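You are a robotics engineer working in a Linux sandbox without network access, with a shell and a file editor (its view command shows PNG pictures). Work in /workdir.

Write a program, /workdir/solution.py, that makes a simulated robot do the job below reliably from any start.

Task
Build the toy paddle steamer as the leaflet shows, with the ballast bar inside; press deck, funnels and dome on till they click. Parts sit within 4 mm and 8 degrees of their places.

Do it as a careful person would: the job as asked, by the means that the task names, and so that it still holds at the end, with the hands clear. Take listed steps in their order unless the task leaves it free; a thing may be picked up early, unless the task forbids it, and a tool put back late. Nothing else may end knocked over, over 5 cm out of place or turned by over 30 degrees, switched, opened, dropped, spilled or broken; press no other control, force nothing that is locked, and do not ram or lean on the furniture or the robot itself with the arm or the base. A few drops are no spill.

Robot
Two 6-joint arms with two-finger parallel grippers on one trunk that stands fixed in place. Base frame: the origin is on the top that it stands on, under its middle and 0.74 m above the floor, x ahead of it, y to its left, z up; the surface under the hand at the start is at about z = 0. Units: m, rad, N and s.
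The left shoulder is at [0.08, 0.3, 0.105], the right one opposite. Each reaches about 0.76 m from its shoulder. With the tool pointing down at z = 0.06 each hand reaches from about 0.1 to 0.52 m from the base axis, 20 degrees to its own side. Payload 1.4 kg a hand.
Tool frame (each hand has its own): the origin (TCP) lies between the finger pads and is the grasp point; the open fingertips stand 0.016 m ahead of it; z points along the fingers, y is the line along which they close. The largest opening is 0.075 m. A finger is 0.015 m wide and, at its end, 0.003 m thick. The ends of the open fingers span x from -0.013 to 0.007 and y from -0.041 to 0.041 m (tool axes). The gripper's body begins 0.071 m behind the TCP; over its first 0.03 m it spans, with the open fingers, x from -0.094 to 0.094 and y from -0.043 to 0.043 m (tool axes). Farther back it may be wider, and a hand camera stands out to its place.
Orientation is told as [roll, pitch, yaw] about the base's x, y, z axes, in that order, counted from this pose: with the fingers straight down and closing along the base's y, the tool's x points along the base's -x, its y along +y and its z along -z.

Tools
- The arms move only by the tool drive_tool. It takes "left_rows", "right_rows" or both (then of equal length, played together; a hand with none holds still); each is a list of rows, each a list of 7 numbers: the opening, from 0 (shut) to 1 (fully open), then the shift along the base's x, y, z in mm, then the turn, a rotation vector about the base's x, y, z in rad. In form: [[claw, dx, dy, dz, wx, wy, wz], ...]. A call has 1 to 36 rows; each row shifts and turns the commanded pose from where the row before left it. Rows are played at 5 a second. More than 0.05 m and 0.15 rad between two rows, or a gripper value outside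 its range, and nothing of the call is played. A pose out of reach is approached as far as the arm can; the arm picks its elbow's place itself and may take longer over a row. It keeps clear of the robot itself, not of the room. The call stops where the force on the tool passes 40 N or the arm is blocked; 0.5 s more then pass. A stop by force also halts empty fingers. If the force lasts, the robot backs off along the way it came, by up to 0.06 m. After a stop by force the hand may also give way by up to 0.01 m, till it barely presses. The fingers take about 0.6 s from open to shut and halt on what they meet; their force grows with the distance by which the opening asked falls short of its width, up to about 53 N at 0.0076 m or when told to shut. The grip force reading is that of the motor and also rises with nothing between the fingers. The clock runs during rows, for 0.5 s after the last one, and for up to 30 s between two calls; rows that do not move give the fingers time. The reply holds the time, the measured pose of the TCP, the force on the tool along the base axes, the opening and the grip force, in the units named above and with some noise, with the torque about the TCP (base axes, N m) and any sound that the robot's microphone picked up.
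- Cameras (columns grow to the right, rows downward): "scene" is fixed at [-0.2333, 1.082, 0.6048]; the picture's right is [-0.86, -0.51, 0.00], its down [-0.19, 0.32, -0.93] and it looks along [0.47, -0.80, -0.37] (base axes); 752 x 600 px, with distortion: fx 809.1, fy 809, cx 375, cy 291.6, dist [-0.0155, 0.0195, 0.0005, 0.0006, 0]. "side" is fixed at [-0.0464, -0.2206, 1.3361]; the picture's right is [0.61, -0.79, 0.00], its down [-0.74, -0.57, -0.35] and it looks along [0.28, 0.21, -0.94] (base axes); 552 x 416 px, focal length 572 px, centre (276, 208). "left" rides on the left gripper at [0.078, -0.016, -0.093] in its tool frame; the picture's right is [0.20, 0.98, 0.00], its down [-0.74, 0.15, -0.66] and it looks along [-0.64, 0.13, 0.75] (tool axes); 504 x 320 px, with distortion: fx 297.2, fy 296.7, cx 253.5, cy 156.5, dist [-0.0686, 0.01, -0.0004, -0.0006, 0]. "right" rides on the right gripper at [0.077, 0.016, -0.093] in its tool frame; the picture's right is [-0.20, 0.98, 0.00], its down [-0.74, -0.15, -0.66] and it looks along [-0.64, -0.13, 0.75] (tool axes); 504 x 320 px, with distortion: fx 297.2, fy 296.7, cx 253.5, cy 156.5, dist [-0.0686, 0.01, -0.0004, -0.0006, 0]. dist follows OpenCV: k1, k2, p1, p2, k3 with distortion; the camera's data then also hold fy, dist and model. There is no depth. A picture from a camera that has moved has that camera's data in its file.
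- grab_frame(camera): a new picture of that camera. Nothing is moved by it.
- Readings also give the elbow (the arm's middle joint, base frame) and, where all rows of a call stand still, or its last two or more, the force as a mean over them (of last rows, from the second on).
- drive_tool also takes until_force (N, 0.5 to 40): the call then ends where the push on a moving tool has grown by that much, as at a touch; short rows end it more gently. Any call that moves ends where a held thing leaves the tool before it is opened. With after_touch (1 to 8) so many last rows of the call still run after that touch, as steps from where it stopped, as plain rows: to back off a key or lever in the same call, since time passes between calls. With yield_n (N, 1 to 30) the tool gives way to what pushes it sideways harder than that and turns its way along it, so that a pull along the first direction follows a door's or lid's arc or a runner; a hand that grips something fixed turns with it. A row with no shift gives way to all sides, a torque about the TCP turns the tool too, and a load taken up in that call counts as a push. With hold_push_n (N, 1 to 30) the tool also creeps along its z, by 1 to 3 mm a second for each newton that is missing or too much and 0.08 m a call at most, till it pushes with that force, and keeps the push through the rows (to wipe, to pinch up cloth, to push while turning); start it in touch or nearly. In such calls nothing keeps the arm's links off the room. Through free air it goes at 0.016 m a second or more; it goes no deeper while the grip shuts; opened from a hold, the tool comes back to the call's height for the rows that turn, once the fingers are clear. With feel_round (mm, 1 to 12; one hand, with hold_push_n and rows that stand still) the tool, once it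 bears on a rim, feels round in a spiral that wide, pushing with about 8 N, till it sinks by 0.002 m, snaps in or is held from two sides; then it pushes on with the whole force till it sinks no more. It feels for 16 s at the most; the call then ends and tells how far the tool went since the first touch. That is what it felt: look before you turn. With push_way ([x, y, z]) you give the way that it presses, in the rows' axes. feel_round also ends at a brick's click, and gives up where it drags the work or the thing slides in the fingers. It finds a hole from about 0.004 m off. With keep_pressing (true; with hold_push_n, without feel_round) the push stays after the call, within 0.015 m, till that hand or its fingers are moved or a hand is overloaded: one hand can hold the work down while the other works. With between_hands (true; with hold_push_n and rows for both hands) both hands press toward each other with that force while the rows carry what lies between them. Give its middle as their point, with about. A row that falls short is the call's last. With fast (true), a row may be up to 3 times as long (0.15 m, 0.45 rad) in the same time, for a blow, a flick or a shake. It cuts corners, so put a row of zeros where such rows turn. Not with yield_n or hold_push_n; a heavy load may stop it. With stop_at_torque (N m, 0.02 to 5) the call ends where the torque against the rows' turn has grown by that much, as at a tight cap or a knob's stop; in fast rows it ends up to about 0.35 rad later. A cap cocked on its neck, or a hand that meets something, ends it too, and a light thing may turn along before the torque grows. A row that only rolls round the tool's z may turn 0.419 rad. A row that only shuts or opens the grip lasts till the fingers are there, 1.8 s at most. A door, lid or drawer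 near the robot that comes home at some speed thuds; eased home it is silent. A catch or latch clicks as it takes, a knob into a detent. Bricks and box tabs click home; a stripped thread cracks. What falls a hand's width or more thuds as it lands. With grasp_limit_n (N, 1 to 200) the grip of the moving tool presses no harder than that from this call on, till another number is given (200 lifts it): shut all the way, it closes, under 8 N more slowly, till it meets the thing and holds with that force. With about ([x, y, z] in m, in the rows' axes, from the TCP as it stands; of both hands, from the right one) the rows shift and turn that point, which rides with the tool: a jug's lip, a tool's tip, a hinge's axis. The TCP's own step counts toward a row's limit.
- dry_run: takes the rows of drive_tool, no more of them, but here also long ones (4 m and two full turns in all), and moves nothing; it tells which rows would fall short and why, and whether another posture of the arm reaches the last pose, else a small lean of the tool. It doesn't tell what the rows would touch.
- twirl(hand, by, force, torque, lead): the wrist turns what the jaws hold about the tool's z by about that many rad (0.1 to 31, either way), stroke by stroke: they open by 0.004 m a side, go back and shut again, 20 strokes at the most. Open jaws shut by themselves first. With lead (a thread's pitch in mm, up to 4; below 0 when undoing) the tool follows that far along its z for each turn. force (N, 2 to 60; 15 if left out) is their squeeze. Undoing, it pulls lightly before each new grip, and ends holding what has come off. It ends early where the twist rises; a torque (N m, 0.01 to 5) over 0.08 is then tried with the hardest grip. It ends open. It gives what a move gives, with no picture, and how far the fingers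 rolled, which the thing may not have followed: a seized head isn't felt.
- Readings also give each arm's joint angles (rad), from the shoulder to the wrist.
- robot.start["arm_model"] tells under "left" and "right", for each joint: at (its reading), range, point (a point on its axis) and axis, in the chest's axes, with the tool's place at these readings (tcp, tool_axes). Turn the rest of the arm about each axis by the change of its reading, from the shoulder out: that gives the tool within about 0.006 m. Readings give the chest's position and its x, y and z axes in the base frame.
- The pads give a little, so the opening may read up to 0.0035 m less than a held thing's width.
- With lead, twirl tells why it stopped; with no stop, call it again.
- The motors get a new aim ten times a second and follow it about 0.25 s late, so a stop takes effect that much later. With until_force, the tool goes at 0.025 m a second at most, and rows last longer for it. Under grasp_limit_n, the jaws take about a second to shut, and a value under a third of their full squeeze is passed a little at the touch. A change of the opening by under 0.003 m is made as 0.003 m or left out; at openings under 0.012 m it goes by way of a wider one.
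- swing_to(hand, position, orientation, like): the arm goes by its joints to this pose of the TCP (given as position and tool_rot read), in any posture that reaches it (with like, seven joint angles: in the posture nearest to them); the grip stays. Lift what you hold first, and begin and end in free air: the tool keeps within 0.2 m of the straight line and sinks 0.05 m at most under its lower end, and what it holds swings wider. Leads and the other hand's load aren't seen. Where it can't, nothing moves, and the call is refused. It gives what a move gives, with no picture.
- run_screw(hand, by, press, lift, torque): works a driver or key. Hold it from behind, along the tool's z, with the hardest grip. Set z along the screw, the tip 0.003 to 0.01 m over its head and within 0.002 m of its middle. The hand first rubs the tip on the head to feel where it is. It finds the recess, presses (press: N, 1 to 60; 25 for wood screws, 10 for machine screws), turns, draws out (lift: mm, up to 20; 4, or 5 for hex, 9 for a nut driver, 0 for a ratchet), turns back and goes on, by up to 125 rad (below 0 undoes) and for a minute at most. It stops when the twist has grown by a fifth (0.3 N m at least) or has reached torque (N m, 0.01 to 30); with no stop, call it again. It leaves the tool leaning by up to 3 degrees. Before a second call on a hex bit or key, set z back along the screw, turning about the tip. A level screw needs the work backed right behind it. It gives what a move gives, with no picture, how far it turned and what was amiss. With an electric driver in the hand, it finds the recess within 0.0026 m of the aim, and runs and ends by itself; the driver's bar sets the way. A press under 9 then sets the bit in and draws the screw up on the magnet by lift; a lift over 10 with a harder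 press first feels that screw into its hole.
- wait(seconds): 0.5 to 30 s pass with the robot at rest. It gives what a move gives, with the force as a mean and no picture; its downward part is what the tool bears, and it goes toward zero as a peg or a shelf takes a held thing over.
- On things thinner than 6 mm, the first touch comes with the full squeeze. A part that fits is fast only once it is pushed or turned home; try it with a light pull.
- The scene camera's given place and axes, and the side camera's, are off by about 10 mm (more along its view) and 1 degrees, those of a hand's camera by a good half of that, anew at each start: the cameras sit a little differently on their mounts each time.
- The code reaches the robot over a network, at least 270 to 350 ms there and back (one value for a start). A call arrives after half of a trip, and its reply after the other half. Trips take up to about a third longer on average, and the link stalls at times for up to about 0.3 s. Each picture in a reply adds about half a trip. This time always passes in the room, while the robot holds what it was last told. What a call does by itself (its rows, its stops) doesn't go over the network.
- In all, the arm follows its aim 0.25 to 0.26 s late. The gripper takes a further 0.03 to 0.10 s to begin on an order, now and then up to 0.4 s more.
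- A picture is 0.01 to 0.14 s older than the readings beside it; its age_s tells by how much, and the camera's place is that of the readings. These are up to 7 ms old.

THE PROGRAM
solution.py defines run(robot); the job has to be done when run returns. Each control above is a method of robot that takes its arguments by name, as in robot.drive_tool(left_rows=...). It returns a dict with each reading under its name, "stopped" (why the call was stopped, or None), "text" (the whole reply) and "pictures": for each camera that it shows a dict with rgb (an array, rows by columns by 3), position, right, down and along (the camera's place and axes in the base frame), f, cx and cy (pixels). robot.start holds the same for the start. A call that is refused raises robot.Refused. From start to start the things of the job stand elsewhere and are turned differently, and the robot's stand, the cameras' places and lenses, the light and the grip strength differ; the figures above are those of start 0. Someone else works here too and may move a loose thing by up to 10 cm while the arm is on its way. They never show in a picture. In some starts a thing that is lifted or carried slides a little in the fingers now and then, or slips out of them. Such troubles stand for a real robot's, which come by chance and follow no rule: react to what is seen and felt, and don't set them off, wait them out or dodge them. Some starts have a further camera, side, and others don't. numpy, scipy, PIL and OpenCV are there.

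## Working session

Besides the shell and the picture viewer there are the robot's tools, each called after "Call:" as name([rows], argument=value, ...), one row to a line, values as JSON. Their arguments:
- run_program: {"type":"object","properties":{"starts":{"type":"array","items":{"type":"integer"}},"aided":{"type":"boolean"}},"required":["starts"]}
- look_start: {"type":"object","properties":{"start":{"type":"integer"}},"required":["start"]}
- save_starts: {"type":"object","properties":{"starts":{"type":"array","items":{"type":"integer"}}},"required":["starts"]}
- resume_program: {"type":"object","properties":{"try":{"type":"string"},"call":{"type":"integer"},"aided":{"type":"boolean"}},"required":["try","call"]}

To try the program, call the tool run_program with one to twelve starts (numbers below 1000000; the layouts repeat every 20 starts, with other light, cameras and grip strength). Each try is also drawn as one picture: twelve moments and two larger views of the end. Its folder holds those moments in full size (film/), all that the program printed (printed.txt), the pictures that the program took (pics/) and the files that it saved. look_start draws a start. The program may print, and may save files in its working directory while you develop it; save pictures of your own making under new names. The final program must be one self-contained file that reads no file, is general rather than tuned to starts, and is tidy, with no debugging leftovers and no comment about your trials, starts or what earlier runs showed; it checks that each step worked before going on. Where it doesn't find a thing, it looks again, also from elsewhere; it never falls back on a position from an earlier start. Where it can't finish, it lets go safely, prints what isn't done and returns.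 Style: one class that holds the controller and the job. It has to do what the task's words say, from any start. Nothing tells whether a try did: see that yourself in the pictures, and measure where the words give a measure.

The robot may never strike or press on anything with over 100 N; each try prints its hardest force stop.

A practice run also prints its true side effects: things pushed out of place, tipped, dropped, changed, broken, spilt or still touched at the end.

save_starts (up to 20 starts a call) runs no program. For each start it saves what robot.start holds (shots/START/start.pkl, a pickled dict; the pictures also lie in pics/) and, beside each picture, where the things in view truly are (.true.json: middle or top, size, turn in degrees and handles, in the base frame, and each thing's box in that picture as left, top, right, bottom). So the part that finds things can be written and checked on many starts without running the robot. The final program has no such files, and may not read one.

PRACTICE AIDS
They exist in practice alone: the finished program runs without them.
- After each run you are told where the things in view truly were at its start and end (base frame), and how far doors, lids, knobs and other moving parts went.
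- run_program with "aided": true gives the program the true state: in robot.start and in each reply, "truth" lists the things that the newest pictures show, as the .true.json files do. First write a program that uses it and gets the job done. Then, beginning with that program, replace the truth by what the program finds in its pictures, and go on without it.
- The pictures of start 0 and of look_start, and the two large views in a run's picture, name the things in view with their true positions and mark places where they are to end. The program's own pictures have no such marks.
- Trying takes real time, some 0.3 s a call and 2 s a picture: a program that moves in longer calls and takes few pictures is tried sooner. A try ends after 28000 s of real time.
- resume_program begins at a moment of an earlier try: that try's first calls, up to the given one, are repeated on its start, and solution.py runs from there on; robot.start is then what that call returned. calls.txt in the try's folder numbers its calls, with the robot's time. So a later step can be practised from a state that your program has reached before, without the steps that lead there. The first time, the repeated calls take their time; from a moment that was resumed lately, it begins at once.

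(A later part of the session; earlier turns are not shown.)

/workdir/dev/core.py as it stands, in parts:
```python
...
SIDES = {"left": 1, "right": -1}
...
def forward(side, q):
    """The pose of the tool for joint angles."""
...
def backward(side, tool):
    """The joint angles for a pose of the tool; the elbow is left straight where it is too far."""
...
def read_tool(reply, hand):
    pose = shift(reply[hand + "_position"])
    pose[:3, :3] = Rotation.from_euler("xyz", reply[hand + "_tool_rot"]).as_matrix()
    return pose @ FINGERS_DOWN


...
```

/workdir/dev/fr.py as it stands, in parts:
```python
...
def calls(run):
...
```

Call:
run_program(starts=[1,3,5,7,12,16], aided=true)

```text
start 1: the program ran to its end; ended at 3093 s after 1557 calls; force stops 0; side effects: none; picture: runs/018_start1/film.png
truly, at the start (base frame, m): ballast bar middle [0.411, 0.377, 0.017], turned 155.0 degrees; paddle wheel middle [0.22, 0.329, 0.036], turned -90.0 degrees; toy cabin middle [0.189, 0.443, 0.023], turned 118.0 degrees; cabin roof middle [0.415, -0.07, 0.03], turned -90.0 degrees; toy wheelhouse middle [0.284, -0.193, 0.028], turned 83.0 degrees; toy lifebuoy middle [0.152, -0.229, 0.01], turned 20.0 degrees; toy barrel middle [0.342, -0.203, 0.022], turned 156.0 degrees; toy mast middle [0.225, -0.06, 0.049], turned -90.0 degrees; toy deck middle [0.454, 0.451, 0.04], turned 175.0 degrees; toy funnel middle [0.397, 0.026, 0.02], turned 37.0 degrees; toy funnel middle [0.437, 0.145, 0.02], turned -95.0 degrees; wheelhouse dome middle [0.461, -0.237, 0.016], turned 97.0 degrees; grey work board middle [0.315, 0.13, 0.02], turned -90.0 degrees; toy hull middle [0.295, 0.131, 0.037], turned -90.0 degrees; paddle steamer leaflet middle [0.573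, 0.107, 0.133], turned -90.0 degrees; yellow t-shirt middle [0.274, 0.664, 0.032], its own corners (two of the hem, then the upper outer ends) [[0.185, 0.656, 0.002], [0.259, 0.669, 0.001], [0.318, 0.566, 0.001], [0.215, 0.74, 0.001]], the middle of its top edge [0.361, 0.641, 0.002], 22% lying open
truly, at the end (base frame, m): ballast bar middle [0.302, 0.138, 0.023], turned 90.0 degrees; paddle wheel middle [0.303, 0.261, 0.043], turned 90.0 degrees; toy cabin middle [0.189, 0.443, 0.023], turned 118.0 degrees; cabin roof middle [0.415, -0.07, 0.03], turned -90.0 degrees; toy wheelhouse middle [0.284, -0.193, 0.028], turned 83.0 degrees; toy lifebuoy middle [0.151, -0.229, 0.01], turned 20.0 degrees; toy barrel middle [0.342, -0.203, 0.022], turned 156.0 degrees; toy mast middle [0.225, -0.06, 0.049], turned -90.0 degrees; toy deck middle [0.302, 0.137, 0.068], turned -90.0 degrees; toy funnel middle [0.396, 0.029, 0.02], turned 111.0 degrees; toy funnel middle [0.44, 0.144, 0.02], turned -24.0 degrees; wheelhouse dome middle [0.462, -0.238, 0.016], turned 96.0 degrees; yellow t-shirt middle [0.274, 0.664, 0.032], its own corners (two of the hem, then the upper outer ends) [[0.185, 0.656, 0.002], [0.259, 0.669, 0.001], [0.318, 0.566, 0.001], [0.215, 0.74, 0.001]], the middle of its top edge [0.361, 0.641, 0.002], 22% lying open; grey work board middle [0.315, 0.13, 0.02], turned -90.0 degrees; toy hull middle [0.302, 0.132, 0.037], turned -90.0 degrees
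Mishap: something is in the way of the left hand
Mishap: the deck does not go into its place
Mishap: something is in the way of the left hand
Mishap: something is in the way of the left hand
Mishap: something is in the way of the left hand
Mishap: something is in the way of the left hand
Mishap: something is in the way of the left hand
Mishap: something is in the way of the left hand
Mishap: something is in the way of the left hand
Mishap: something is in the way of the left hand
Mishap: something is in the way of the left hand
Mishap: something is in the way of the left hand
Mishap: something is in the way of the left hand
Mishap: something is in the way of the left hand
Not on, or not heard to click: lifebuoy, barrel, cabin, roof, rear funnel, front funnel, wheelhouse, dome, mast
calls 1557 real 5160 cpu 251 sim 3092.9 MB 524

start 3: the program ran to its end; ended at 1304 s after 516 calls; force stops 0; side effects: none; picture: runs/018_start3/film.png
truly, at the start (base frame, m): ballast bar middle [0.312, 0.344, 0.016], turned 25.0 degrees; paddle wheel middle [0.22, 0.179, 0.036], turned -90.0 degrees; toy cabin middle [0.315, 0.25, 0.023], turned -90.0 degrees; cabin roof middle [0.415, -0.22, 0.03], turned -90.0 degrees; toy wheelhouse middle [0.166, -0.291, 0.028], turned 31.0 degrees; toy lifebuoy middle [0.249, -0.385, 0.012], turned 143.0 degrees; toy barrel middle [0.162, -0.409, 0.01], turned 173.0 degrees; toy mast middle [0.225, -0.21, 0.049], turned -90.0 degrees; toy deck middle [0.415, 0.215, 0.04], turned -90.0 degrees; toy funnel middle [0.359, 0.009, 0.02], turned 88.0 degrees; toy funnel middle [0.403, 0.022, 0.02], turned -28.0 degrees; wheelhouse dome middle [0.471, -0.33, 0.016], turned 110.0 degrees; yellow t-shirt middle [0.274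, 0.514, 0.032], its own corners (two of the hem, then the upper outer ends) [[0.185, 0.506, 0.002], [0.259, 0.519, 0.001], [0.318, 0.416, 0.001], [0.215, 0.59, 0.001]], the middle of its top edge [0.361, 0.491, 0.002], 22% lying open; toy hull middle [0.295, -0.019, 0.037], turned -90.0 degrees; brown work board middle [0.502, -0.14, -0.087], turned -90.0 degrees; grey work board middle [0.315, -0.02, 0.02], turned -90.0 degrees
truly, at the end (base frame, m): ballast bar middle [0.218, 0.294, 0.017], turned 61.0 degrees; paddle wheel middle [0.22, 0.179, 0.036], turned -90.0 degrees; toy cabin middle [0.317, 0.251, 0.023], turned -90.0 degrees; cabin roof middle [0.415, -0.22, 0.03], turned -90.0 degrees; toy wheelhouse middle [0.166, -0.291, 0.028], turned 31.0 degrees; toy lifebuoy middle [0.249, -0.385, 0.012], turned 143.0 degrees; toy barrel middle [0.162, -0.409, 0.01], turned 173.0 degrees; toy mast middle [0.225, -0.21, 0.049], turned -90.0 degrees; toy deck middle [0.428, 0.206, 0.04], turned -92.0 degrees; toy funnel middle [0.362, 0.009, 0.02], turned 1.0 degrees; toy funnel middle [0.405, 0.024, 0.02], turned 48.0 degrees; wheelhouse dome middle [0.472, -0.33, 0.016], turned 110.0 degrees; yellow t-shirt middle [0.274, 0.514, 0.031], its own corners (two of the hem, then the upper outer ends) [[0.185, 0.506, 0.002], [0.259, 0.519, 0.001], [0.318, 0.416, 0.001], [0.215, 0.59, 0.001]], the middle of its top edge [0.361, 0.491, 0.002], 22% lying open
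Mishap: something is in the way of the left hand
Mishap: something is in the way of the left hand
Mishap: something is in the way of the left hand
Mishap: the ballast bar cannot be put down the way it is held
Mishap: something is in the way of the left hand
Mishap: the ballast bar cannot be put down the way it is held
Mishap: something is in the way of the left hand
Mishap: the ballast bar cannot be put down the way it is held
Mishap: no hand can get at the ballast bar
Mishap: no hand can get at the ballast bar
Mishap: the ballast bar is not where it was
Mishap: something is in the way of the left hand
Not on, or not heard to click: ballast bar, paddle wheel, deck, lifebuoy, barrel, cabin, roof, rear funnel, front funnel, wheelhouse, dome, mast
calls 516 real 2215 cpu 165 sim 1303.8 MB 520

start 5: the program ran to its end; ended at 1892 s after 875 calls; force stops 0; side effects: none; picture: runs/018_start5/film.png
truly, at the start (base frame, m): ballast bar middle [0.282, 0.226, 0.017], turned -25.0 degrees; paddle wheel middle [0.27, 0.129, 0.036], turned -90.0 degrees; toy cabin middle [0.225, -0.006, 0.023], turned -73.0 degrees; cabin roof middle [0.465, -0.27, 0.03], turned -90.0 degrees; toy wheelhouse middle [0.414, -0.409, 0.028], turned -169.0 degrees; toy lifebuoy middle [0.256, -0.405, 0.014], turned 149.0 degrees; toy barrel middle [0.293, -0.347, 0.022], turned 74.0 degrees; toy mast middle [0.275, -0.26, 0.049], turned -90.0 degrees; toy deck middle [0.427, 0.205, 0.04], turned -14.0 degrees; toy funnel middle [0.447, -0.185, 0.02], turned -99.0 degrees; toy funnel middle [0.392, -0.271, 0.02], turned -178.0 degrees; wheelhouse dome middle [0.349, -0.403, 0.018], turned -122.0 degrees; yellow t-shirt middle [0.324, 0.464, 0.032], its own corners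 (two of the hem, then the upper outer ends) [[0.235, 0.456, 0.002], [0.309, 0.469, 0.001], [0.368, 0.366, 0.001], [0.265, 0.54, 0.001]], the middle of its top edge [0.411, 0.441, 0.002], 22% lying open; toy hull middle [0.345, -0.069, 0.037], turned -90.0 degrees; grey work board middle [0.365, -0.07, 0.02], turned -90.0 degrees; paddle steamer leaflet middle [0.615, -0.07, 0.133], turned -90.0 degrees
truly, at the end (base frame, m): ballast bar middle [0.348, -0.064, 0.023], turned -91.0 degrees; paddle wheel middle [0.348, 0.06, 0.043], turned -91.0 degrees; toy cabin middle [0.348, -0.069, 0.063], turned -91.0 degrees; cabin roof middle [0.348, -0.068, 0.088], turned -92.0 degrees; toy wheelhouse middle [0.347, -0.104, 0.105], turned -92.0 degrees; toy lifebuoy middle [0.35, 0.006, 0.054], turned -61.0 degrees; toy barrel middle [0.347, -0.137, 0.062], turned 165.0 degrees; toy mast middle [0.347, -0.181, 0.087], turned 58.0 degrees; toy deck middle [0.349, -0.063, 0.068], turned -91.0 degrees; toy funnel middle [0.349, -0.029, 0.108], turned 137.0 degrees; toy funnel middle [0.348, -0.069, 0.108], turned 179.0 degrees; wheelhouse dome middle [0.347, -0.104, 0.125], turned 161.0 degrees; yellow t-shirt middle [0.324, 0.464, 0.032], its own corners (two of the hem, then the upper outer ends) [[0.235, 0.456, 0.002], [0.309, 0.469, 0.001], [0.368, 0.366, 0.001], [0.265, 0.54, 0.001]], the middle of its top edge [0.411, 0.441, 0.002], 22% lying open; toy hull middle [0.348, -0.069, 0.037], turned -91.0 degrees
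Mishap: something is in the way of the left hand
Mishap: something is in the way of the left hand
Mishap: something is in the way of the left hand
Mishap: something is in the way of the left hand
Mishap: something is in the way of the right hand
Mishap: something is in the way of the right hand
The steamer is built.
calls 875 real 3710 cpu 142 sim 1891.6 MB 512

start 7: the program ran to its end; ended at 1150 s after 352 calls; force stops 0; side effects: none; picture: runs/018_start7/film.png
truly, at the start (base frame, m): ballast bar middle [0.195, 0.387, 0.01], turned 99.0 degrees; paddle wheel middle [0.27, 0.229, 0.036], turned -90.0 degrees; toy cabin middle [0.474, 0.26, 0.023], turned 99.0 degrees; cabin roof middle [0.465, -0.17, 0.03], turned -90.0 degrees; toy wheelhouse middle [0.195, -0.179, 0.023], turned -169.0 degrees; toy lifebuoy middle [0.379, -0.338, 0.011], turned -13.0 degrees; toy barrel middle [0.292, -0.299, 0.022], turned 124.0 degrees; toy mast middle [0.275, -0.16, 0.049], turned -90.0 degrees; toy deck middle [0.201, 0.096, 0.038], turned -46.0 degrees; toy funnel middle [0.464, -0.02, 0.02], turned 169.0 degrees; toy funnel middle [0.334, -0.264, 0.02], turned -63.0 degrees; wheelhouse dome middle [0.503, -0.298, 0.018], turned 5.0 degrees; grey work board middle [0.365, 0.03, 0.02], turned -90.0 degrees; yellow t-shirt middle [0.324, 0.564, 0.032], its own corners (two of the hem, then the upper outer ends) [[0.235, 0.556, 0.002], [0.309, 0.569, 0.001], [0.368, 0.466, 0.001], [0.265, 0.64, 0.001]], the middle of its top edge [0.411, 0.541, 0.002], 22% lying open; toy hull middle [0.345, 0.031, 0.037], turned -90.0 degrees; paddle steamer leaflet middle [0.624, -0.035, 0.133], turned -90.0 degrees
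truly, at the end (base frame, m): ballast bar middle [0.195, 0.387, 0.01], turned 99.0 degrees; paddle wheel middle [0.27, 0.229, 0.036], turned -90.0 degrees; toy cabin middle [0.474, 0.26, 0.023], turned 99.0 degrees; cabin roof middle [0.465, -0.17, 0.03], turned -90.0 degrees; toy wheelhouse middle [0.195, -0.179, 0.023], turned -169.0 degrees; toy lifebuoy middle [0.379, -0.338, 0.011], turned -13.0 degrees; toy barrel middle [0.292, -0.299, 0.022], turned 124.0 degrees; toy mast middle [0.275, -0.16, 0.049], turned -90.0 degrees; toy deck middle [0.201, 0.096, 0.038], turned -46.0 degrees; toy funnel middle [0.464, -0.02, 0.02], turned 169.0 degrees; toy funnel middle [0.334, -0.264, 0.02], turned -63.0 degrees; wheelhouse dome middle [0.503, -0.298, 0.018], turned 5.0 degrees; yellow t-shirt middle [0.324, 0.564, 0.032], its own corners (two of the hem, then the upper outer ends) [[0.235, 0.556, 0.002], [0.309, 0.569, 0.001], [0.368, 0.466, 0.001], [0.265, 0.64, 0.001]], the middle of its top edge [0.411, 0.541, 0.002], 22% lying open
Mishap: no hand can get at the ballast bar
Mishap: no hand can get at the ballast bar
Mishap: no hand can get at the ballast bar
Mishap: no hand can get at the ballast bar
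Mishap: no hand can get at the ballast bar
Mishap: no hand can get at the ballast bar
Mishap: no hand can get at the ballast bar
Mishap: no hand can get at the ballast bar
Mishap: no hand can get at the ballast bar
Mishap: no hand can get at the ballast bar
Mishap: no hand can get at the ballast bar
Mishap: no hand can get at the ballast bar
Not on, or not heard to click: ballast bar, paddle wheel, deck, lifebuoy, barrel, cabin, roof, rear funnel, front funnel, wheelhouse, dome, mast
calls 352 real 1451 cpu 189 sim 1149.4 MB 520

start 12: the program ran to its end; ended at 2128 s after 1013 calls; force stops 0; side effects: steamer deck is still touched; picture: runs/018_start12/film.png
truly, at the start (base frame, m): ballast bar middle [0.235, 0.349, 0.017], turned -70.0 degrees; paddle wheel middle [0.22, 0.229, 0.036], turned -90.0 degrees; toy cabin middle [0.315, 0.3, 0.023], turned -90.0 degrees; cabin roof middle [0.415, -0.17, 0.03], turned -90.0 degrees; toy wheelhouse middle [0.274, -0.306, 0.028], turned -87.0 degrees; toy lifebuoy middle [0.15, -0.223, 0.01], turned 148.0 degrees; toy barrel middle [0.232, -0.031, 0.022], turned -92.0 degrees; toy mast middle [0.225, -0.16, 0.049], turned -90.0 degrees; toy deck middle [0.474, 0.333, 0.039], turned -41.0 degrees; toy funnel middle [0.387, 0.051, 0.02], turned -40.0 degrees; toy funnel middle [0.282, -0.243, 0.02], turned 55.0 degrees; wheelhouse dome middle [0.166, -0.297, 0.018], turned 75.0 degrees; grey work board middle [0.315, 0.03, 0.02], turned -90.0 degrees; yellow t-shirt middle [0.274, 0.564, 0.032], its own corners (two of the hem, then the upper outer ends) [[0.185, 0.556, 0.002], [0.259, 0.569, 0.001], [0.318, 0.466, 0.001], [0.215, 0.64, 0.001]], the middle of its top edge [0.361, 0.541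, 0.002], 22% lying open; paddle steamer leaflet middle [0.565, 0.03, 0.133], turned -90.0 degrees; toy hull middle [0.295, 0.031, 0.037], turned -90.0 degrees
truly, at the end (base frame, m): ballast bar middle [0.295, 0.037, 0.023], turned 91.0 degrees; paddle wheel middle [0.295, 0.161, 0.043], turned -90.0 degrees; toy cabin middle [0.321, 0.309, 0.023], turned -93.0 degrees; cabin roof middle [0.415, -0.17, 0.03], turned -90.0 degrees; toy wheelhouse middle [0.274, -0.306, 0.028], turned -88.0 degrees; toy lifebuoy middle [0.15, -0.223, 0.01], turned 149.0 degrees; toy barrel middle [0.232, -0.031, 0.022], turned -92.0 degrees; toy mast middle [0.225, -0.16, 0.049], turned -90.0 degrees; toy deck middle [0.284, 0.444, 0.234], turned -51.0 degrees; toy funnel middle [0.389, 0.053, 0.02], turned 47.0 degrees; toy funnel middle [0.28, -0.24, 0.02], turned 126.0 degrees; wheelhouse dome middle [0.166, -0.297, 0.018], turned 75.0 degrees; yellow t-shirt middle [0.274, 0.564, 0.032], its own corners (two of the hem, then the upper outer ends) [[0.185, 0.556, 0.002], [0.259, 0.569, 0.001], [0.318, 0.466, 0.001], [0.215, 0.64, 0.001]], the middle of its top edge [0.361, 0.541, 0.002], 22% lying open
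Mishap: something is in the way of the left hand
Mishap: something is in the way of the left hand
Mishap: something is in the way of the left hand
Mishap: the deck does not go into its place
Mishap: something is in the way of the left hand
Mishap: something is in the way of the left hand
Mishap: something is in the way of the left hand
Mishap: something is in the way of the left hand
Mishap: something is in the way of the left hand
Mishap: something is in the way of the left hand
Mishap: something is in the way of the left hand
Mishap: something is in the way of the left hand
Mishap: something is in the way of the left hand
Not on, or not heard to click: deck, lifebuoy, barrel, cabin, roof, rear funnel, front funnel, wheelhouse, dome, mast
calls 1013 real 3950 cpu 151 sim 2127.4 MB 529

start 16: the program ran to its end; ended at 2345 s after 1092 calls; force stops 0; side effects: steamer deck is still touched; picture: runs/018_start16/film.png
truly, at the start (base frame, m): ballast bar middle [0.304, 0.427, 0.017], turned 84.0 degrees; paddle wheel middle [0.27, 0.329, 0.036], turned -90.0 degrees; toy cabin middle [0.365, 0.4, 0.023], turned -90.0 degrees; cabin roof middle [0.465, -0.07, 0.03], turned -90.0 degrees; toy wheelhouse middle [0.2, -0.067, 0.024], turned -54.0 degrees; toy lifebuoy middle [0.212, -0.131, 0.013], turned -74.0 degrees; toy barrel middle [0.252, -0.187, 0.022], turned -88.0 degrees; toy mast middle [0.275, -0.06, 0.049], turned -90.0 degrees; toy deck middle [0.511, 0.413, 0.04], turned 6.0 degrees; toy funnel middle [0.385, -0.102, 0.02], turned 160.0 degrees; toy funnel middle [0.415, 0.033, 0.02], turned -49.0 degrees; wheelhouse dome middle [0.371, -0.189, 0.018], turned -35.0 degrees; grey work board middle [0.365, 0.13, 0.02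], turned -90.0 degrees; toy hull middle [0.345, 0.131, 0.037], turned -90.0 degrees; paddle steamer leaflet middle [0.626, 0.127, 0.133], turned -90.0 degrees; yellow t-shirt middle [0.324, 0.664, 0.032], its own corners (two of the hem, then the upper outer ends) [[0.235, 0.656, 0.002], [0.309, 0.669, 0.001], [0.368, 0.566, 0.001], [0.265, 0.74, 0.001]], the middle of its top edge [0.411, 0.641, 0.002], 22% lying open
truly, at the end (base frame, m): ballast bar middle [0.344, 0.137, 0.023], turned -89.0 degrees; paddle wheel middle [0.343, 0.261, 0.043], turned 90.0 degrees; toy cabin middle [0.373, 0.392, 0.023], turned -85.0 degrees; cabin roof middle [0.465, -0.07, 0.03], turned -90.0 degrees; toy wheelhouse middle [0.199, -0.067, 0.024], turned -55.0 degrees; toy lifebuoy middle [0.21, -0.131, 0.012], turned -76.0 degrees; toy barrel middle [0.252, -0.187, 0.022], turned -88.0 degrees; toy mast middle [0.275, -0.06, 0.049], turned -90.0 degrees; toy deck middle [0.282, 0.459, 0.252], turned -65.0 degrees; toy funnel middle [0.385, -0.099, 0.02], turned 94.0 degrees; toy funnel middle [0.413, 0.031, 0.02], turned -136.0 degrees; wheelhouse dome middle [0.371, -0.189, 0.018], turned -35.0 degrees; yellow t-shirt middle [0.324, 0.664, 0.032], its own corners (two of the hem, then the upper outer ends) [[0.235, 0.656, 0.002], [0.309, 0.669, 0.001], [0.368, 0.566, 0.001], [0.265, 0.74, 0.001]], the middle of its top edge [0.411, 0.641, 0.002], 22% lying open; toy hull middle [0.345, 0.131, 0.037], turned -90.0 degrees; grey work board middle [0.365, 0.13, 0.02], turned -90.0 degrees
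Mishap: the ballast bar does not go into its place
Mishap: the ballast bar does not go into its place
Mishap: something is in the way of the left hand
Mishap: something is in the way of the left hand
Mishap: something is in the way of the left hand
Mishap: something is in the way of the left hand
Mishap: something is in the way of the left hand
Mishap: something is in the way of the left hand
Mishap: something is in the way of the left hand
Mishap: something is in the way of the left hand
Mishap: something is in the way of the left hand
Mishap: something is in the way of the left hand
Mishap: something is in the way of the left hand
Mishap: something is in the way of the left hand
Not on, or not heard to click: deck, lifebuoy, barrel, cabin, roof, rear funnel, front funnel, wheelhouse, dome, mast
calls 1092 real 4342 cpu 230 sim 2344.6 MB 529
```

```bash
cd /workdir; sort -k4 -n -r /tmp/mem.log | head -2; for s in 1 3 5 12 16; do echo == $s; grep -n "EXC" -B2 runs/018_start$s/log.txt | cut -c1-170 | head -24; done
```

```text
09:58:42 Mem: 3984 2811 1002 13 396 1173 13 3.91 1.29 0.54 8/158 6414
10:16:13 Mem: 3984 2807 1071 13 336 1177 13 0.42 0.60 0.62 3/158 6663
== 1
255-  line_up left 0.002 #402 miss [-0.3  0.5 -1.8 29.8 20.5 -5.4]
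256-  look left #403 hull:0.94/1/146 deck:0.70/3/211 | inhand [ 0.4  0.  -0.4] [-0.6 22.7 -7.1] off [-0.  0. 14.] 30
257:   EXC line_up left RuntimeError('something is in the way of the left hand')
--
490-  foot_error deck #874 [-5.7  0.3 -0.2] turn [-1.2 52.1  3.2] truth [303. 142.  73.] y-90 t3 est-true [ 0.7 -3.2 -1.1]
491-  line_up left 0.002 #875 miss [-0.7  0.2 -1.5 14.7  9.7 -2.2]
492:  EXC enter left 0.008 RuntimeError('the deck does not go into its place')
--
674-  glide left #1169 miss [  3.3   1.4   5.8 -11.4  -0.    7.8] F[-1.7  8.9  0. ] w58.7
675-  look left #1170 lifebu:0.89/3/53
676:   EXC line_up left 0.001 RuntimeError('something is in the way of the left hand')
--
695-  glide left #1194 miss [ 4.1  2.1  1.3 -1.2  5.5  7.7] F[-1.9 10.3 -1.9] w58.7
696-  look left #1195 lifebu:0.90/4/52
697:   EXC line_up left 0.001 RuntimeError('something is in the way of the left hand')
--
737-  glide left #1245 miss [ 1.8  1.8  0.6 -3.1  6.8  4.4] F[-1.5 11.1  0.6] w59.4
738-  look left #1246 lifebu:0.91/3/51
739:   EXC line_up left 0.001 RuntimeError('something is in the way of the left hand')
--
758-  glide left #1270 miss [ 4.9  4.6  0.5 15.1  8.7 10.8] F[-1.5 12.8  3.7] w59.4
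759-  look left #1271 lifebu:0.89/3/49
760:   EXC line_up left 0.001 RuntimeError('something is in the way of the left hand')
--
== 3
54-  > carry left #67 t=208
55-  look left #70 hull:0.74/7/298 bar:0.94/2/125 mast:0.81/0/86 | inhand [-0.6  0.1 -0.8] [ -0.8 -16.6  -0. ] off [117.6 -96.6   0.3] 1552
56:   EXC line_up left RuntimeError('something is in the way of the left hand')
--
78-  look left #119 hull:0.75/2/1073 | inhand [ 0.  0. -0.] [0. 0. 0.] off [-0.2  0.2  6. ] 6
79-  foot_error ballast bar #119 [-0.1  0.2 -0.8] turn [-4.2 -4.4  0.8] truth [293. -14.  30.] y-90 t0 est-true [ 4.1 -0.6 -1.2]
80:   EXC line_up left 0.002 RuntimeError('something is in the way of the left hand')
--
133-  > carry left #174 t=451
134-  look left #177 bar:0.85/1/99 | inhand [-0.8 -0.1  0.1] [-3.9  5.  -1.2] off [-255.5    2.2   22.4] 1564
135:   EXC line_up left RuntimeError('something is in the way of the left hand')
--
144-> mount ballast bar #191 t=497
145- > carry left hull #191 t=497
146:  EXC carry left hull RuntimeError('the ballast bar cannot be put down the way it is held')
--
181-  > carry left #227 t=576
182-  look left #229 bar:0.85/3/129 | inhand [-0.5  0.1  0.6] [13.2 15.9  1.3] off [-280.4   98.4   27.1] 1045
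183:   EXC line_up left RuntimeError('something is in the way of the left hand')
--
210-> mount ballast bar #256 t=652
211- > carry left hull #256 t=652
212:  EXC carry left hull RuntimeError('the ballast bar cannot be put down the way it is held')
--
== 5
167- > enter left 0.033 #256 t=536
168-  look left #257 hull:0.73/2/248 bar:0.67/0/26 wheel:0.83/2/114 cabin:0.95/6/265 | inhand [-0.4 -0.1  0.4] [1.3 0.  8.5] off [ 1.2 -0.  58.4] 23
169:   EXC line_up left RuntimeError('something is in the way of the left hand')
--
394-  line_up left #542x2 miss [ 0.6 -0.3  1.1 13.8  4.9 -7.5]
395-  look left #543 hull:0.91/1/116 wheel:0.92/0/16 deck:0.87/2/40 lifebu:0.79/0/31 roof:0.96/1/172 funnel:0.72/3/137 | inhand [-0.5 -0.1 -0.3] [-9.  -4.8 -9.9] off [ 0.
396:   EXC line_up left RuntimeError('something is in the way of the left hand')
--
417-  line_up left 0.002 #574x3 miss [  1.4   1.3   0.2 -67.9  81.8  18.6]
418-  look left #575 hull:0.92/5/129 deck:0.88/4/50 lifebu:0.90/0/35 roof:0.89/7/139 funnel:0.94/0/149 | inhand [ 0.1 -0.   0. ] [-0.5 16.3 -2.3] off [-1.4  2.8 19.2] 386
419:   EXC line_up left RuntimeError('something is in the way of the left hand')
--
441-   > carry left #601 t=1269
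442-   look left #603 hull:0.90/0/19 wheel:0.80/2/26 funnel:0.81/7/152 | inhand [ 1.3 -0.1  0.3] [-1.  48.  -4.7] off [-233.9   69.   -77.9] 1528
443:    EXC line_up left RuntimeError('something is in the way of the left hand')
--
513- > enter right 0.0125 #683 t=1461
514-  look right #684 deck:0.65/3/10 barrel:0.83/7/40 cabin:0.66/13/125 roof:0.63/11/238 funnel:0.71/18/114 funnel:0.70/16/106 | inhand [ 2.3 -0.2  2. ] [ 0.7  1.  -4. ] 
515:   EXC line_up right RuntimeError('something is in the way of the right hand')
--
561- > enter right 0.0115 #738 t=1589
562-  look right #739 hull:0.92/3/144 deck:0.63/1/30 barrel:0.74/3/74 cabin:0.85/0/24 roof:0.76/13/87 funnel:0.95/0/45 wheelh:0.81/2/141 | inhand [ 0.2 -0.2 -0.3] [-9.1 1
563:   EXC line_up right RuntimeError('something is in the way of the right hand')
== 12
63-  foot_error ballast bar #87 [-0.4 -0.4  4.1] turn [-16.6  30.6  -2. ] truth [295.  37.  28.] y91 t4 est-true [ 0.6 -2.7 -2.1]
64-  foot_error ballast bar #87 [-0.4 -0.4 -2.9] turn [-16.6  30.6  -2. ] truth [295.  37.  28.] y91 t4 est-true [ 0.6 -2.7 -2.1]
65:   EXC line_up left 0.002 RuntimeError('something is in the way of the left hand')
--
144-  glide left #191 miss [ 1.2 -2.8  1.8 -3.1  0.2 -9.1] F[ 7.4 -2.6  2. ] w26.0
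145-  look left #192 wheel:0.76/1/12 deck:0.86/1/336 cabin:0.94/0/138
146:   EXC line_up left 0.001 RuntimeError('something is in the way of the left hand')
--
193-  line_up left #285x6 miss [ 0.3  0.1 -1.3 -7.1  9.5  0.3]
194-  look left #286 hull:0.93/2/194 wheel:0.61/0/39 deck:0.92/0/102 funnel:0.87/2/88 | inhand [0.1 0.  0.1] [-0.6  6.9 -2.1] off [ 0.6  0.5 11.2] 27
195:   EXC line_up left RuntimeError('something is in the way of the left hand')
--
447-  foot_error deck #814 [ 1.2 -0.  -1. ] turn [ 0.8 -6.9  3.3] truth [295.  34.  76.] y-90 t1 est-true [ 0.7 -0.8 -0.7]
448-  line_up left 0.002 #816x2 miss [-0.4 -0.1 -1.8  3.3  7.3  1. ]
449:  EXC enter left 0.008 RuntimeError('the deck does not go into its place')
--
460-   > carry left #827 t=1549
461-   look left #830 wheel:0.67/0/14 deck:0.92/1/287 | inhand [0.4 0.1 0.1] [ 8.1 11.1 -2.1] off [-270.3   71.7   -0.8] 2617
462:    EXC line_up left RuntimeError('something is in the way of the left hand')
--
473-   > carry left #844 t=1599
474-   look left #847 wheel:0.68/0/10 deck:0.92/17/289 | inhand [-0.1  0.2 -0.5] [ 16.7 -23.5 -43.7] off [-272.9   71.1   -1.4] 2573
475:    EXC line_up left RuntimeError('something is in the way of the left hand')
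--
== 16
217-  foot_error ballast bar #318 [ 2.1 -0.6 -3.4] turn [-19.1  14.    0.4] truth [344. 137.  29.] y-89 t4 est-true [ 1.4 -2.  -3.2]
218-  line_up left 0.002 #319 miss [-0.3 -0.2 -0.6  4.1  0.2 -0.7]
219:  EXC enter left 0.007 RuntimeError('the ballast bar does not go into its place')
--
375-  foot_error ballast bar #535 [ 2.2 -0.4 -3.7] turn [-18.2   8.7   1.7] truth [344. 137.  29.] y-89 t3 est-true [ 1.5 -1.1 -3.3]
376-  line_up left 0.002 #539x4 miss [-0.3  0.3 -1.6  6.6  3.3 -0.6]
377:  EXC enter left 0.007 RuntimeError('the ballast bar does not go into its place')
--
598- > enter left 0.008 #841 t=1600
599-  look left #842 hull:0.83/3/224 wheel:0.70/1/41 deck:0.80/2/282 funnel:0.84/2/88 | inhand [-0.8 -0.1  0.3] [-0.4  0.1 -2.1] off [-2.2  0.7 22.1] 32
600:   EXC line_up left RuntimeError('something is in the way of the left hand')
--
611- > enter left 0.008 #859 t=1650
612-  look left #860 hull:0.85/2/243 wheel:0.74/0/43 deck:0.80/2/275 funnel:0.81/2/92 | inhand [-0.8 -0.1  0.3] [-4.3  0.3 -0.3] off [-1.1  0.8 25.3] 5
613:   EXC line_up left RuntimeError('something is in the way of the left hand')
--
640-   > carry left #887 t=1717
641-   look left #889 deck:0.92/13/328 | inhand [-1.2 -0.   0.2] [-23.3  -7.7  29.7] off [-267.1   67.3   -0.5] 1535
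642:    EXC line_up left RuntimeError('something is in the way of the left hand')
--
653-   > carry left #903 t=1776
654-   look left #906 deck:0.96/7/384 | inhand [-1.7 -0.1 -0.5] [-18.  -79.   55.5] off [-263.3   69.4   -0.1] 1503
655:    EXC line_up left RuntimeError('something is in the way of the left hand')
--
```

```bash
cd /workdir/dev; cat lg.py; cat tr.py; sed -n 40,82p ../runs/018_start3/log.txt | cut -c1-190
```

```text
import pickle,glob,numpy as np,sys
np.set_printoptions(precision=0,suppress=True,linewidth=220)
for run in sys.argv[1:]:
    fs=sorted(glob.glob(f'../runs/{run}/snap/look_*.pkl'),key=lambda f:int(f.split('_')[-1][:-4]))
    L={0:[],1:[]}
    for f in fs:
        S=pickle.load(open(f,'rb'));k=int(S['hand']=='right');a=S['arms'][k];L[k].append((a['command']-a['q'])*1000)
    for k in L:
        A=np.array(L[k])
        print(run,k,len(A),'pos',np.array([np.median(A[A[:,j]>0,j]) for j in range(6)]),'neg',np.array([np.median(A[A[:,j]<0,j]) for j in range(6)]),'J2 pct',np.percentile(A[:,1],[3,10,30,50,70,90,97]),'J3',np.percentile(A[:,2],[3,10,30,50,70,90,97]))
"""tr.py run lo hi name... : truth per call"""
import pickle,numpy as np,sys
np.set_printoptions(precision=1,suppress=True,linewidth=200)
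run,lo,hi=sys.argv[1],int(sys.argv[2]),int(sys.argv[3])
for n,name,kw,r in pickle.load(open(f'/workdir/runs/{run}/calls.pkl','rb')):
    if lo<=n<=hi:
        h='right' if 'right_rows' in kw or kw.get('camera')=='right' or kw.get('hand')=='right' else 'left'
        o=' '.join('%s %s y%d t%d'%(t['name'].split()[-1],(np.array(t['centre'])*1000).astype(int),t['yaw'],t['tilt']) for t in r.get('truth') or [] if any(t['name'].endswith(a) for a in sys.argv[4:]))
        print(n,name[:5],h[0],np.array(r[h+'_position'])*1000 if h+'_position' in r else '',r.get(h+'_force',''),r.get(h+'_width',''),r.get('heard',''),o)
   look left ballast bar #56 deck:0.85/1/161 cabin:0.91/0/299
   look left ballast bar #58 deck:0.90/2/157 cabin:0.92/0/136
   recognise ballast bar #58 0.68:34t@313,343 0.52:3t@312,328 0.50:-2t@311,341 0.47:-8t@311,326
  examine ballast bar #58x4 True [313.7 343.5  16.3] y24 t24 truth [312. 344.  16.] y25 t23 est-true [ 1.7 -0.5  0.3]
 plan ballast bar #58 left cost 9.32 w60 tilt 20 stop (array([ 206. , -146. ,   16.7]), np.float64(1.0))
 > pick_up ballast bar #58 t=188
  look left #60 bar:0.56/14/112 cabin:0.98/3/232
  glide left #61 miss [ 0.2  0.5 -1.1 -3.3 -0.5 -1.2] F[-6.5  1.  -1.3] w75.0
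  glide left #62 miss [-1.5 -1.5 -2.1 -3.7  7.4 -3.1] F[-0.7 -1.2  2.2] w75.0
  look left #63 bar:0.77/20/119 cabin:0.96/5/318
  line_up left 0.001 #65x2 miss [ 0.8 -0.9  0.1 22.3 16.6 -5. ]
  set_opening left 0 #66 F[0.7 0.9 0. ] w59.8 g27
  glide left #67 miss [ 1.8 -0.1 -1.4  0.6 -2.7  1.2] F[-0.7  0.7 -5.7] w59.8
 > set_down left #67 t=208
  > carry left #67 t=208
  look left #70 hull:0.74/7/298 bar:0.94/2/125 mast:0.81/0/86 | inhand [-0.6  0.1 -0.8] [ -0.8 -16.6  -0. ] off [117.6 -96.6   0.3] 1552
   EXC line_up left RuntimeError('something is in the way of the left hand')
> recover #73 t=226
 > clear_off #73 t=226
  set_opening left 0 #74 F[-1.1  1.4 -1.7] w59.8 g27
 > check_boat #76 t=237
  look right #78 hull:0.89/1/507
  look right #80 hull:0.87/2/459
  look right #82 hull:0.88/3/462
  look right #84 hull:0.94/1/547
> mount ballast bar #84 t=256
 > carry left hull #84 t=256
 > enter left 0.007 #86 t=266
  look left #87 hull:0.84/13/756 bar:0.52/3/45 | inhand [-0.1  0.  -0.3] [-13.5   1.8  13.1] off [-1.6 -0.9 18.8] 25
  line_up left #95x8 miss [ 0.5 -0.5  0.9  1.5  7.5  0.9]
  look left #96 hull:0.74/1/933 bar:0.95/2/98 | inhand [-0.5 -0.  -0.6] [ -1.2 -14.2   0.4] off [ 1.9  0.6 14.7] 37
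  line_up left #104x8 miss [-0.5  0.8 -1.5  1.6 -6.6 -0.5]
  look left #105 hull:0.74/0/1003 | inhand [0. 0. 0.] [0. 0. 0.] off [ 0.1  0.2 11.1] 17
  line_up left #112x7 miss [-0.4  0.6 -2.1 -4.9 10.2  0.7]
  look left #113 hull:0.75/1/1004 | inhand [-0. -0. -0.] [-0. -0. -0.] off [ 0.8 -0.3 11.1] 22
  line_up left #114 miss [-0.1  0.4 -2.1 -2.3  7.8 -0.7]
  look left #115 hull:0.74/1/1005 | inhand [0. 0. 0.] [0. 0. 0.] off [ 0.7  0.4 11.3] 19
  sink left 0.03587 #118x3 False left 1.5 F[-3.2  5.9  4.8] w59.8
  look left #119 hull:0.75/2/1073 | inhand [ 0.  0. -0.] [0. 0. 0.] off [-0.2  0.2  6. ] 6
  foot_error ballast bar #119 [-0.1  0.2 -0.8] turn [-4.2 -4.4  0.8] truth [293. -14.  30.] y-90 t0 est-true [ 4.1 -0.6 -1.2]
   EXC line_up left 0.002 RuntimeError('something is in the way of the left hand')
> recover #122 t=322
 > clear_off #122 t=322
```

```bash
cd /workdir/dev; cat > nj.py <<'EOF'
"""nj.py run lo hi : per call joint leads and moves"""
import pickle,sys,numpy as np
from core import *
np.set_printoptions(precision=0,suppress=True,linewidth=220)
def load(run):
    st=pickle.load(open(f'/workdir/runs/{run}/snap/start.pkl','rb'))
    cmd={h:read_tool(st,h) for h in SIDES};q={h:backward(SIDES[h],cmd[h]) for h in SIDES};out=[]
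    for n,name,kw,r in pickle.load(open(f'/workdir/runs/{run}/calls.pkl','rb')):
        if name=='swing_to':
            h=kw['hand'];cmd[h]=read_tool({h+'_position':kw['position'],h+'_tool_rot':kw['orientation']},h);q[h]=backward(SIDES[h],read_tool(r,h))
        if name!='drive_tool':continue
        h='left' if 'left_rows' in kw else 'right';s=SIDES[h];C=[backward(s,cmd[h])]
        for row in kw[h+'_rows']:
            T=cmd[h].copy();T[:3,:3]=Rotation.from_rotvec(row[4:]).as_matrix()@T[:3,:3];T[:3,3]+=np.array(row[1:4])/1000;cmd[h]=T;C.append(backward(s,T))
        q1=backward(s,read_tool(r,h));out.append(dict(n=n,h=h,C=np.array(C),q0=q[h],q1=q1,r=r,kw=kw));q[h]=q1
    return out
if __name__=='__main__':
    f=lambda v:'['+' '.join('%4.0f'%x for x in v*1000)+']'
    for c in load(sys.argv[1]):
        if int(sys.argv[2])<=c['n']<=int(sys.argv[3]):
            L=c['C']-c['q0'];k=np.abs(L[1:]).argmax(axis=0)+1;s=SIDES[c['h']]
            print(c['n'],c['h'][0],'r%d'%(len(L)-1),'lead0',f(L[0]),'max',f(L[k,range(6)]),'moved',f(c['q1']-c['q0']),'end',f(c['C'][-1]-c['q1']),'d',np.round((forward(s,c['q1'])-forward(s,c['q0']))[:3,3]*1e4)/10 if 0 else ' '.join('%.1f'%x for x in (forward(s,c['q1'])-forward(s,c['q0']))[:3,3]*1e3))
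EOF
python3 nj.py 018_start3 69 73; python3 nj.py 018_start3 86 122
```

```text
69 l r12 lead0 [   4   11  -30  -34  -23  -30] max [ 213  128  237 -508 -115 -374] moved [ 209  117  233 -468  -90 -339] end [   3   11    4  -40    7   -5] d -63.7 -71.4 -83.1
71 l r8 lead0 [   3   11    4  -40    7   -5] max [   0   39   -3  -89  -18  -27] moved [   0   22    0  -41   -1  -10] end [  -0   16   -3  -48  -16  -18] d 2.7 -6.8 -5.4
72 l r6 lead0 [  -0   16   -3  -48  -16  -18] max [  -0   -4   -3  -53    1   -1] moved [   0   -1    1   -8    3    1] end [  -0   -3   -3  -45   -2   -3] d 1.0 -1.4 1.1
73 l r6 lead0 [  -0   -3   -3  -45   -2   -3] max [  -0   -4   -3  -49  -22   -1] moved [  -0    1   -2   -1   -4   -1] end [  -0   -5   -0  -49  -18   -1] d -0.1 -0.9 0.5
86 l r26 lead0 [  -5  -14  -38   13    9   15] max [1728  477  377 -725  667  971] moved [1721  463  370 -699  635  957] end [   7   14    7  -26   32   14] d 17.3 -457.4 -196.3
88 l r7 lead0 [   7   14    7  -26   32   14] max [   9  -32   53  -86   20   20] moved [   0   -3   41  -54   -1    1] end [   9  -29   13  -32   21   19] d -0.4 0.0 -8.0
89 l r4 lead0 [   9  -29   13  -32   21   19] max [   0  -40   -4  -48   23   25] moved [  -1   -5   -2   -7   -0    8] end [   1   -0   -2    1    1   -8] d 1.4 -2.4 2.9
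90 l r4 lead0 [   1   -0   -2    1    1   -8] max [   0   -5   -4  -34    2  -23] moved [   1   -1    2   -2   -1   -3] end [  -1   -4   -6   -6    3    2] d -0.4 0.0 0.0
91 l r4 lead0 [  -1   -4   -6   -6    3    2] max [   0   -6   -4  -36   25   -1] moved [  -1   -0    1   -1   -0   -1] end [   1   -5   -4   -7    2    0] d 0.3 0.2 -0.1
92 l r4 lead0 [   1   -5   -4   -7    2    0] max [   0   -5   -4  -36    3   -1] moved [   1    1   -2    2    1    3] end [  -1   -7   -1  -11    2   -4] d -0.2 -0.5 0.1
93 l r4 lead0 [  -1   -7   -1  -11    2   -4] max [  -0   -6   -4  -36   26  -21] moved [   1   -1    3   -4    1   -2] end [  -1   -4   -7   -5    2    1] d -0.1 -0.0 0.0
94 l r4 lead0 [  -1   -4   -7   -5    2    1] max [   0   -5   -4  -35   28   -1] moved [   0    1   -2    2    1    2] end [   0   -7   -2  -11    2   -3] d 0.1 -0.1 0.1
95 l r4 lead0 [   0   -7   -2  -11    2   -3] max [  -0   -6   -4  -36   28  -21] moved [  -2   -1    1   -4   -2   -3] end [   2   -5   -4   -5    6    2] d 0.8 -0.2 0.2
97 l r5 lead0 [   2   -5   -4   -5    6    2] max [  -9   25  -30   29  -19  -20] moved [  -4   15   -4   25  -13   -6] end [  -6    9  -26    4   -6  -14] d -2.8 4.6 -6.6
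98 l r5 lead0 [  -6    9  -26    4   -6  -14] max [   1  -39   -6  -48   33   -0] moved [   1   -8    2  -25    1    1] end [   0  -31   -7  -23   32   -1] d 2.3 -5.0 3.8
99 l r4 lead0 [   0  -31   -7  -23   32   -1] max [   1   -8   -6   20   40   -0] moved [  -0    1    0    7   -0   -1] end [   1   -9   -6  -15    9    1] d -0.6 1.6 -0.8
100 l r4 lead0 [   1   -9   -6  -15    9    1] max [   1   -8   -6  -31   42   -0] moved [   1    0    0   -0    5    2] end [   0   -9   -6   -8    5   -2] d 0.4 0.3 0.2
101 l r4 lead0 [   0   -9   -6   -8    5   -2] max [   1   -8   -6  -32   35   -0] moved [   1   -1    1   -4    0   -0] end [  -0   -8   -6   -5    9    0] d -0.1 -0.9 0.3
102 l r4 lead0 [  -0   -8   -6   -5    9    0] max [   1   -8   -6   12   41    0] moved [   2    1   -2    2    4    0] end [  -1   -9   -4  -11    5   -0] d -0.1 -0.1 0.4
103 l r4 lead0 [  -1   -9   -4  -11    5   -0] max [   1   -9   -6   10   41   -0] moved [   0   -0    0    5    4   -0] end [   0   -8   -6  -15    5    0] d -0.1 1.4 0.0
104 l r4 lead0 [   0   -8   -6  -15    5    0] max [   1   -9   -5  -36   35    0] moved [   0    0   -0   -2    3    2] end [   1   -9   -5   -9    7   -2] d 0.4 -0.4 0.2
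106 l r4 lead0 [   1   -9   -5   -9    7   -2] max [  -1  -10   -2  -37    7   18] moved [  -1    1   -0   -4   -1    0] end [   0  -11   -2  -12    8   -3] d 0.6 -0.7 -0.0
107 l r4 lead0 [   0  -11   -2  -12    8   -3] max [   1   -9   -5  -13    9    0] moved [  -0   -2    2   -3   -1   -3] end [   1   -7   -8   -9   11    3] d -0.1 0.0 -0.0
108 l r4 lead0 [   1   -7   -8   -9   11    3] max [   1   -8   -6   14   34   22] moved [   1    2   -2   10    2   10] end [  -0  -10   -4  -21    8  -10] d -0.9 1.0 -0.5
109 l r4 lead0 [  -0  -10   -4  -21    8  -10] max [   1   -8   -6  -41   36  -24] moved [  -1   -2    2   -6   -1   -3] end [   2   -6   -8   -6   10    2] d 0.4 -0.6 0.4
110 l r4 lead0 [   2   -6   -8   -6   10    2] max [   1   -9   -6  -33   37  -20] moved [  -1    2   -2   -5    3   -1] end [   2  -10   -4   -7    7   -2] d 1.3 -1.0 0.5
111 l r4 lead0 [   2  -10   -4   -7    7   -2] max [   1   -9   -6   16  -18   -3] moved [  -0   -1    1    6   -5    0] end [   1   -8   -6  -18   14   -3] d -1.2 1.0 -0.6
112 l r4 lead0 [   1   -8   -6  -18   14   -3] max [   1   -9   -6  -30   35  -21] moved [  -0   -0    0   -0   -0   -0] end [   1   -8   -6  -11   10   -3] d 0.0 0.1 -0.0
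114 l r4 lead0 [   1   -8   -6  -11   10   -3] max [   1  -10   -5  -33   39  -22] moved [   1    1   -2   -0    3   -2] end [   1  -11   -4  -12    7   -1] d 0.4 -0.2 0.3
116 l r4 lead0 [   1  -11   -4  -12    7   -1] max [   1   28   -3  -16   10   -4] moved [   1   16   -0   -0    1   -0] end [   1   12   -3  -16    9   -4] d -0.5 0.8 -5.8
117 l r4 lead0 [   1   12   -3  -16    9   -4] max [   1   30   -5  -15   11   -4] moved [   1    0   -0    1    0    1] end [  -0   29   -5  -13   10   -5] d -0.3 -0.2 -0.1
118 l r4 lead0 [  -0   29   -5  -13   10   -5] max [   1   38   -6  -13   11   -4] moved [  -1    1   -1    0    0   -0] end [   2   37   -5  -12   10   -3] d 0.3 0.1 -0.2
120 l r5 lead0 [   2   37   -5  -12   10   -3] max [   1  -48   -4  -15   11   -5] moved [  -2  -11    0   -1   -1   -1] end [   3  -37   -4  -14   12   -4] d 1.0 -0.2 3.9
121 l r4 lead0 [   3  -37   -4  -14   12   -4] max [   1  -51   -5  -13   11   -4] moved [   2  -19    3   -2    3    1] end [  -2    9   -8  -10    8   -4] d -0.1 -1.0 6.4
122 l r4 lead0 [  -2    9   -8  -10    8   -4] max [   1   40   -6  -13   11   -4] moved [  -0   26   -1   -0   -1   -1] end [   1  -34   -5  -12   11   -3] d -0.4 1.0 -8.9
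```

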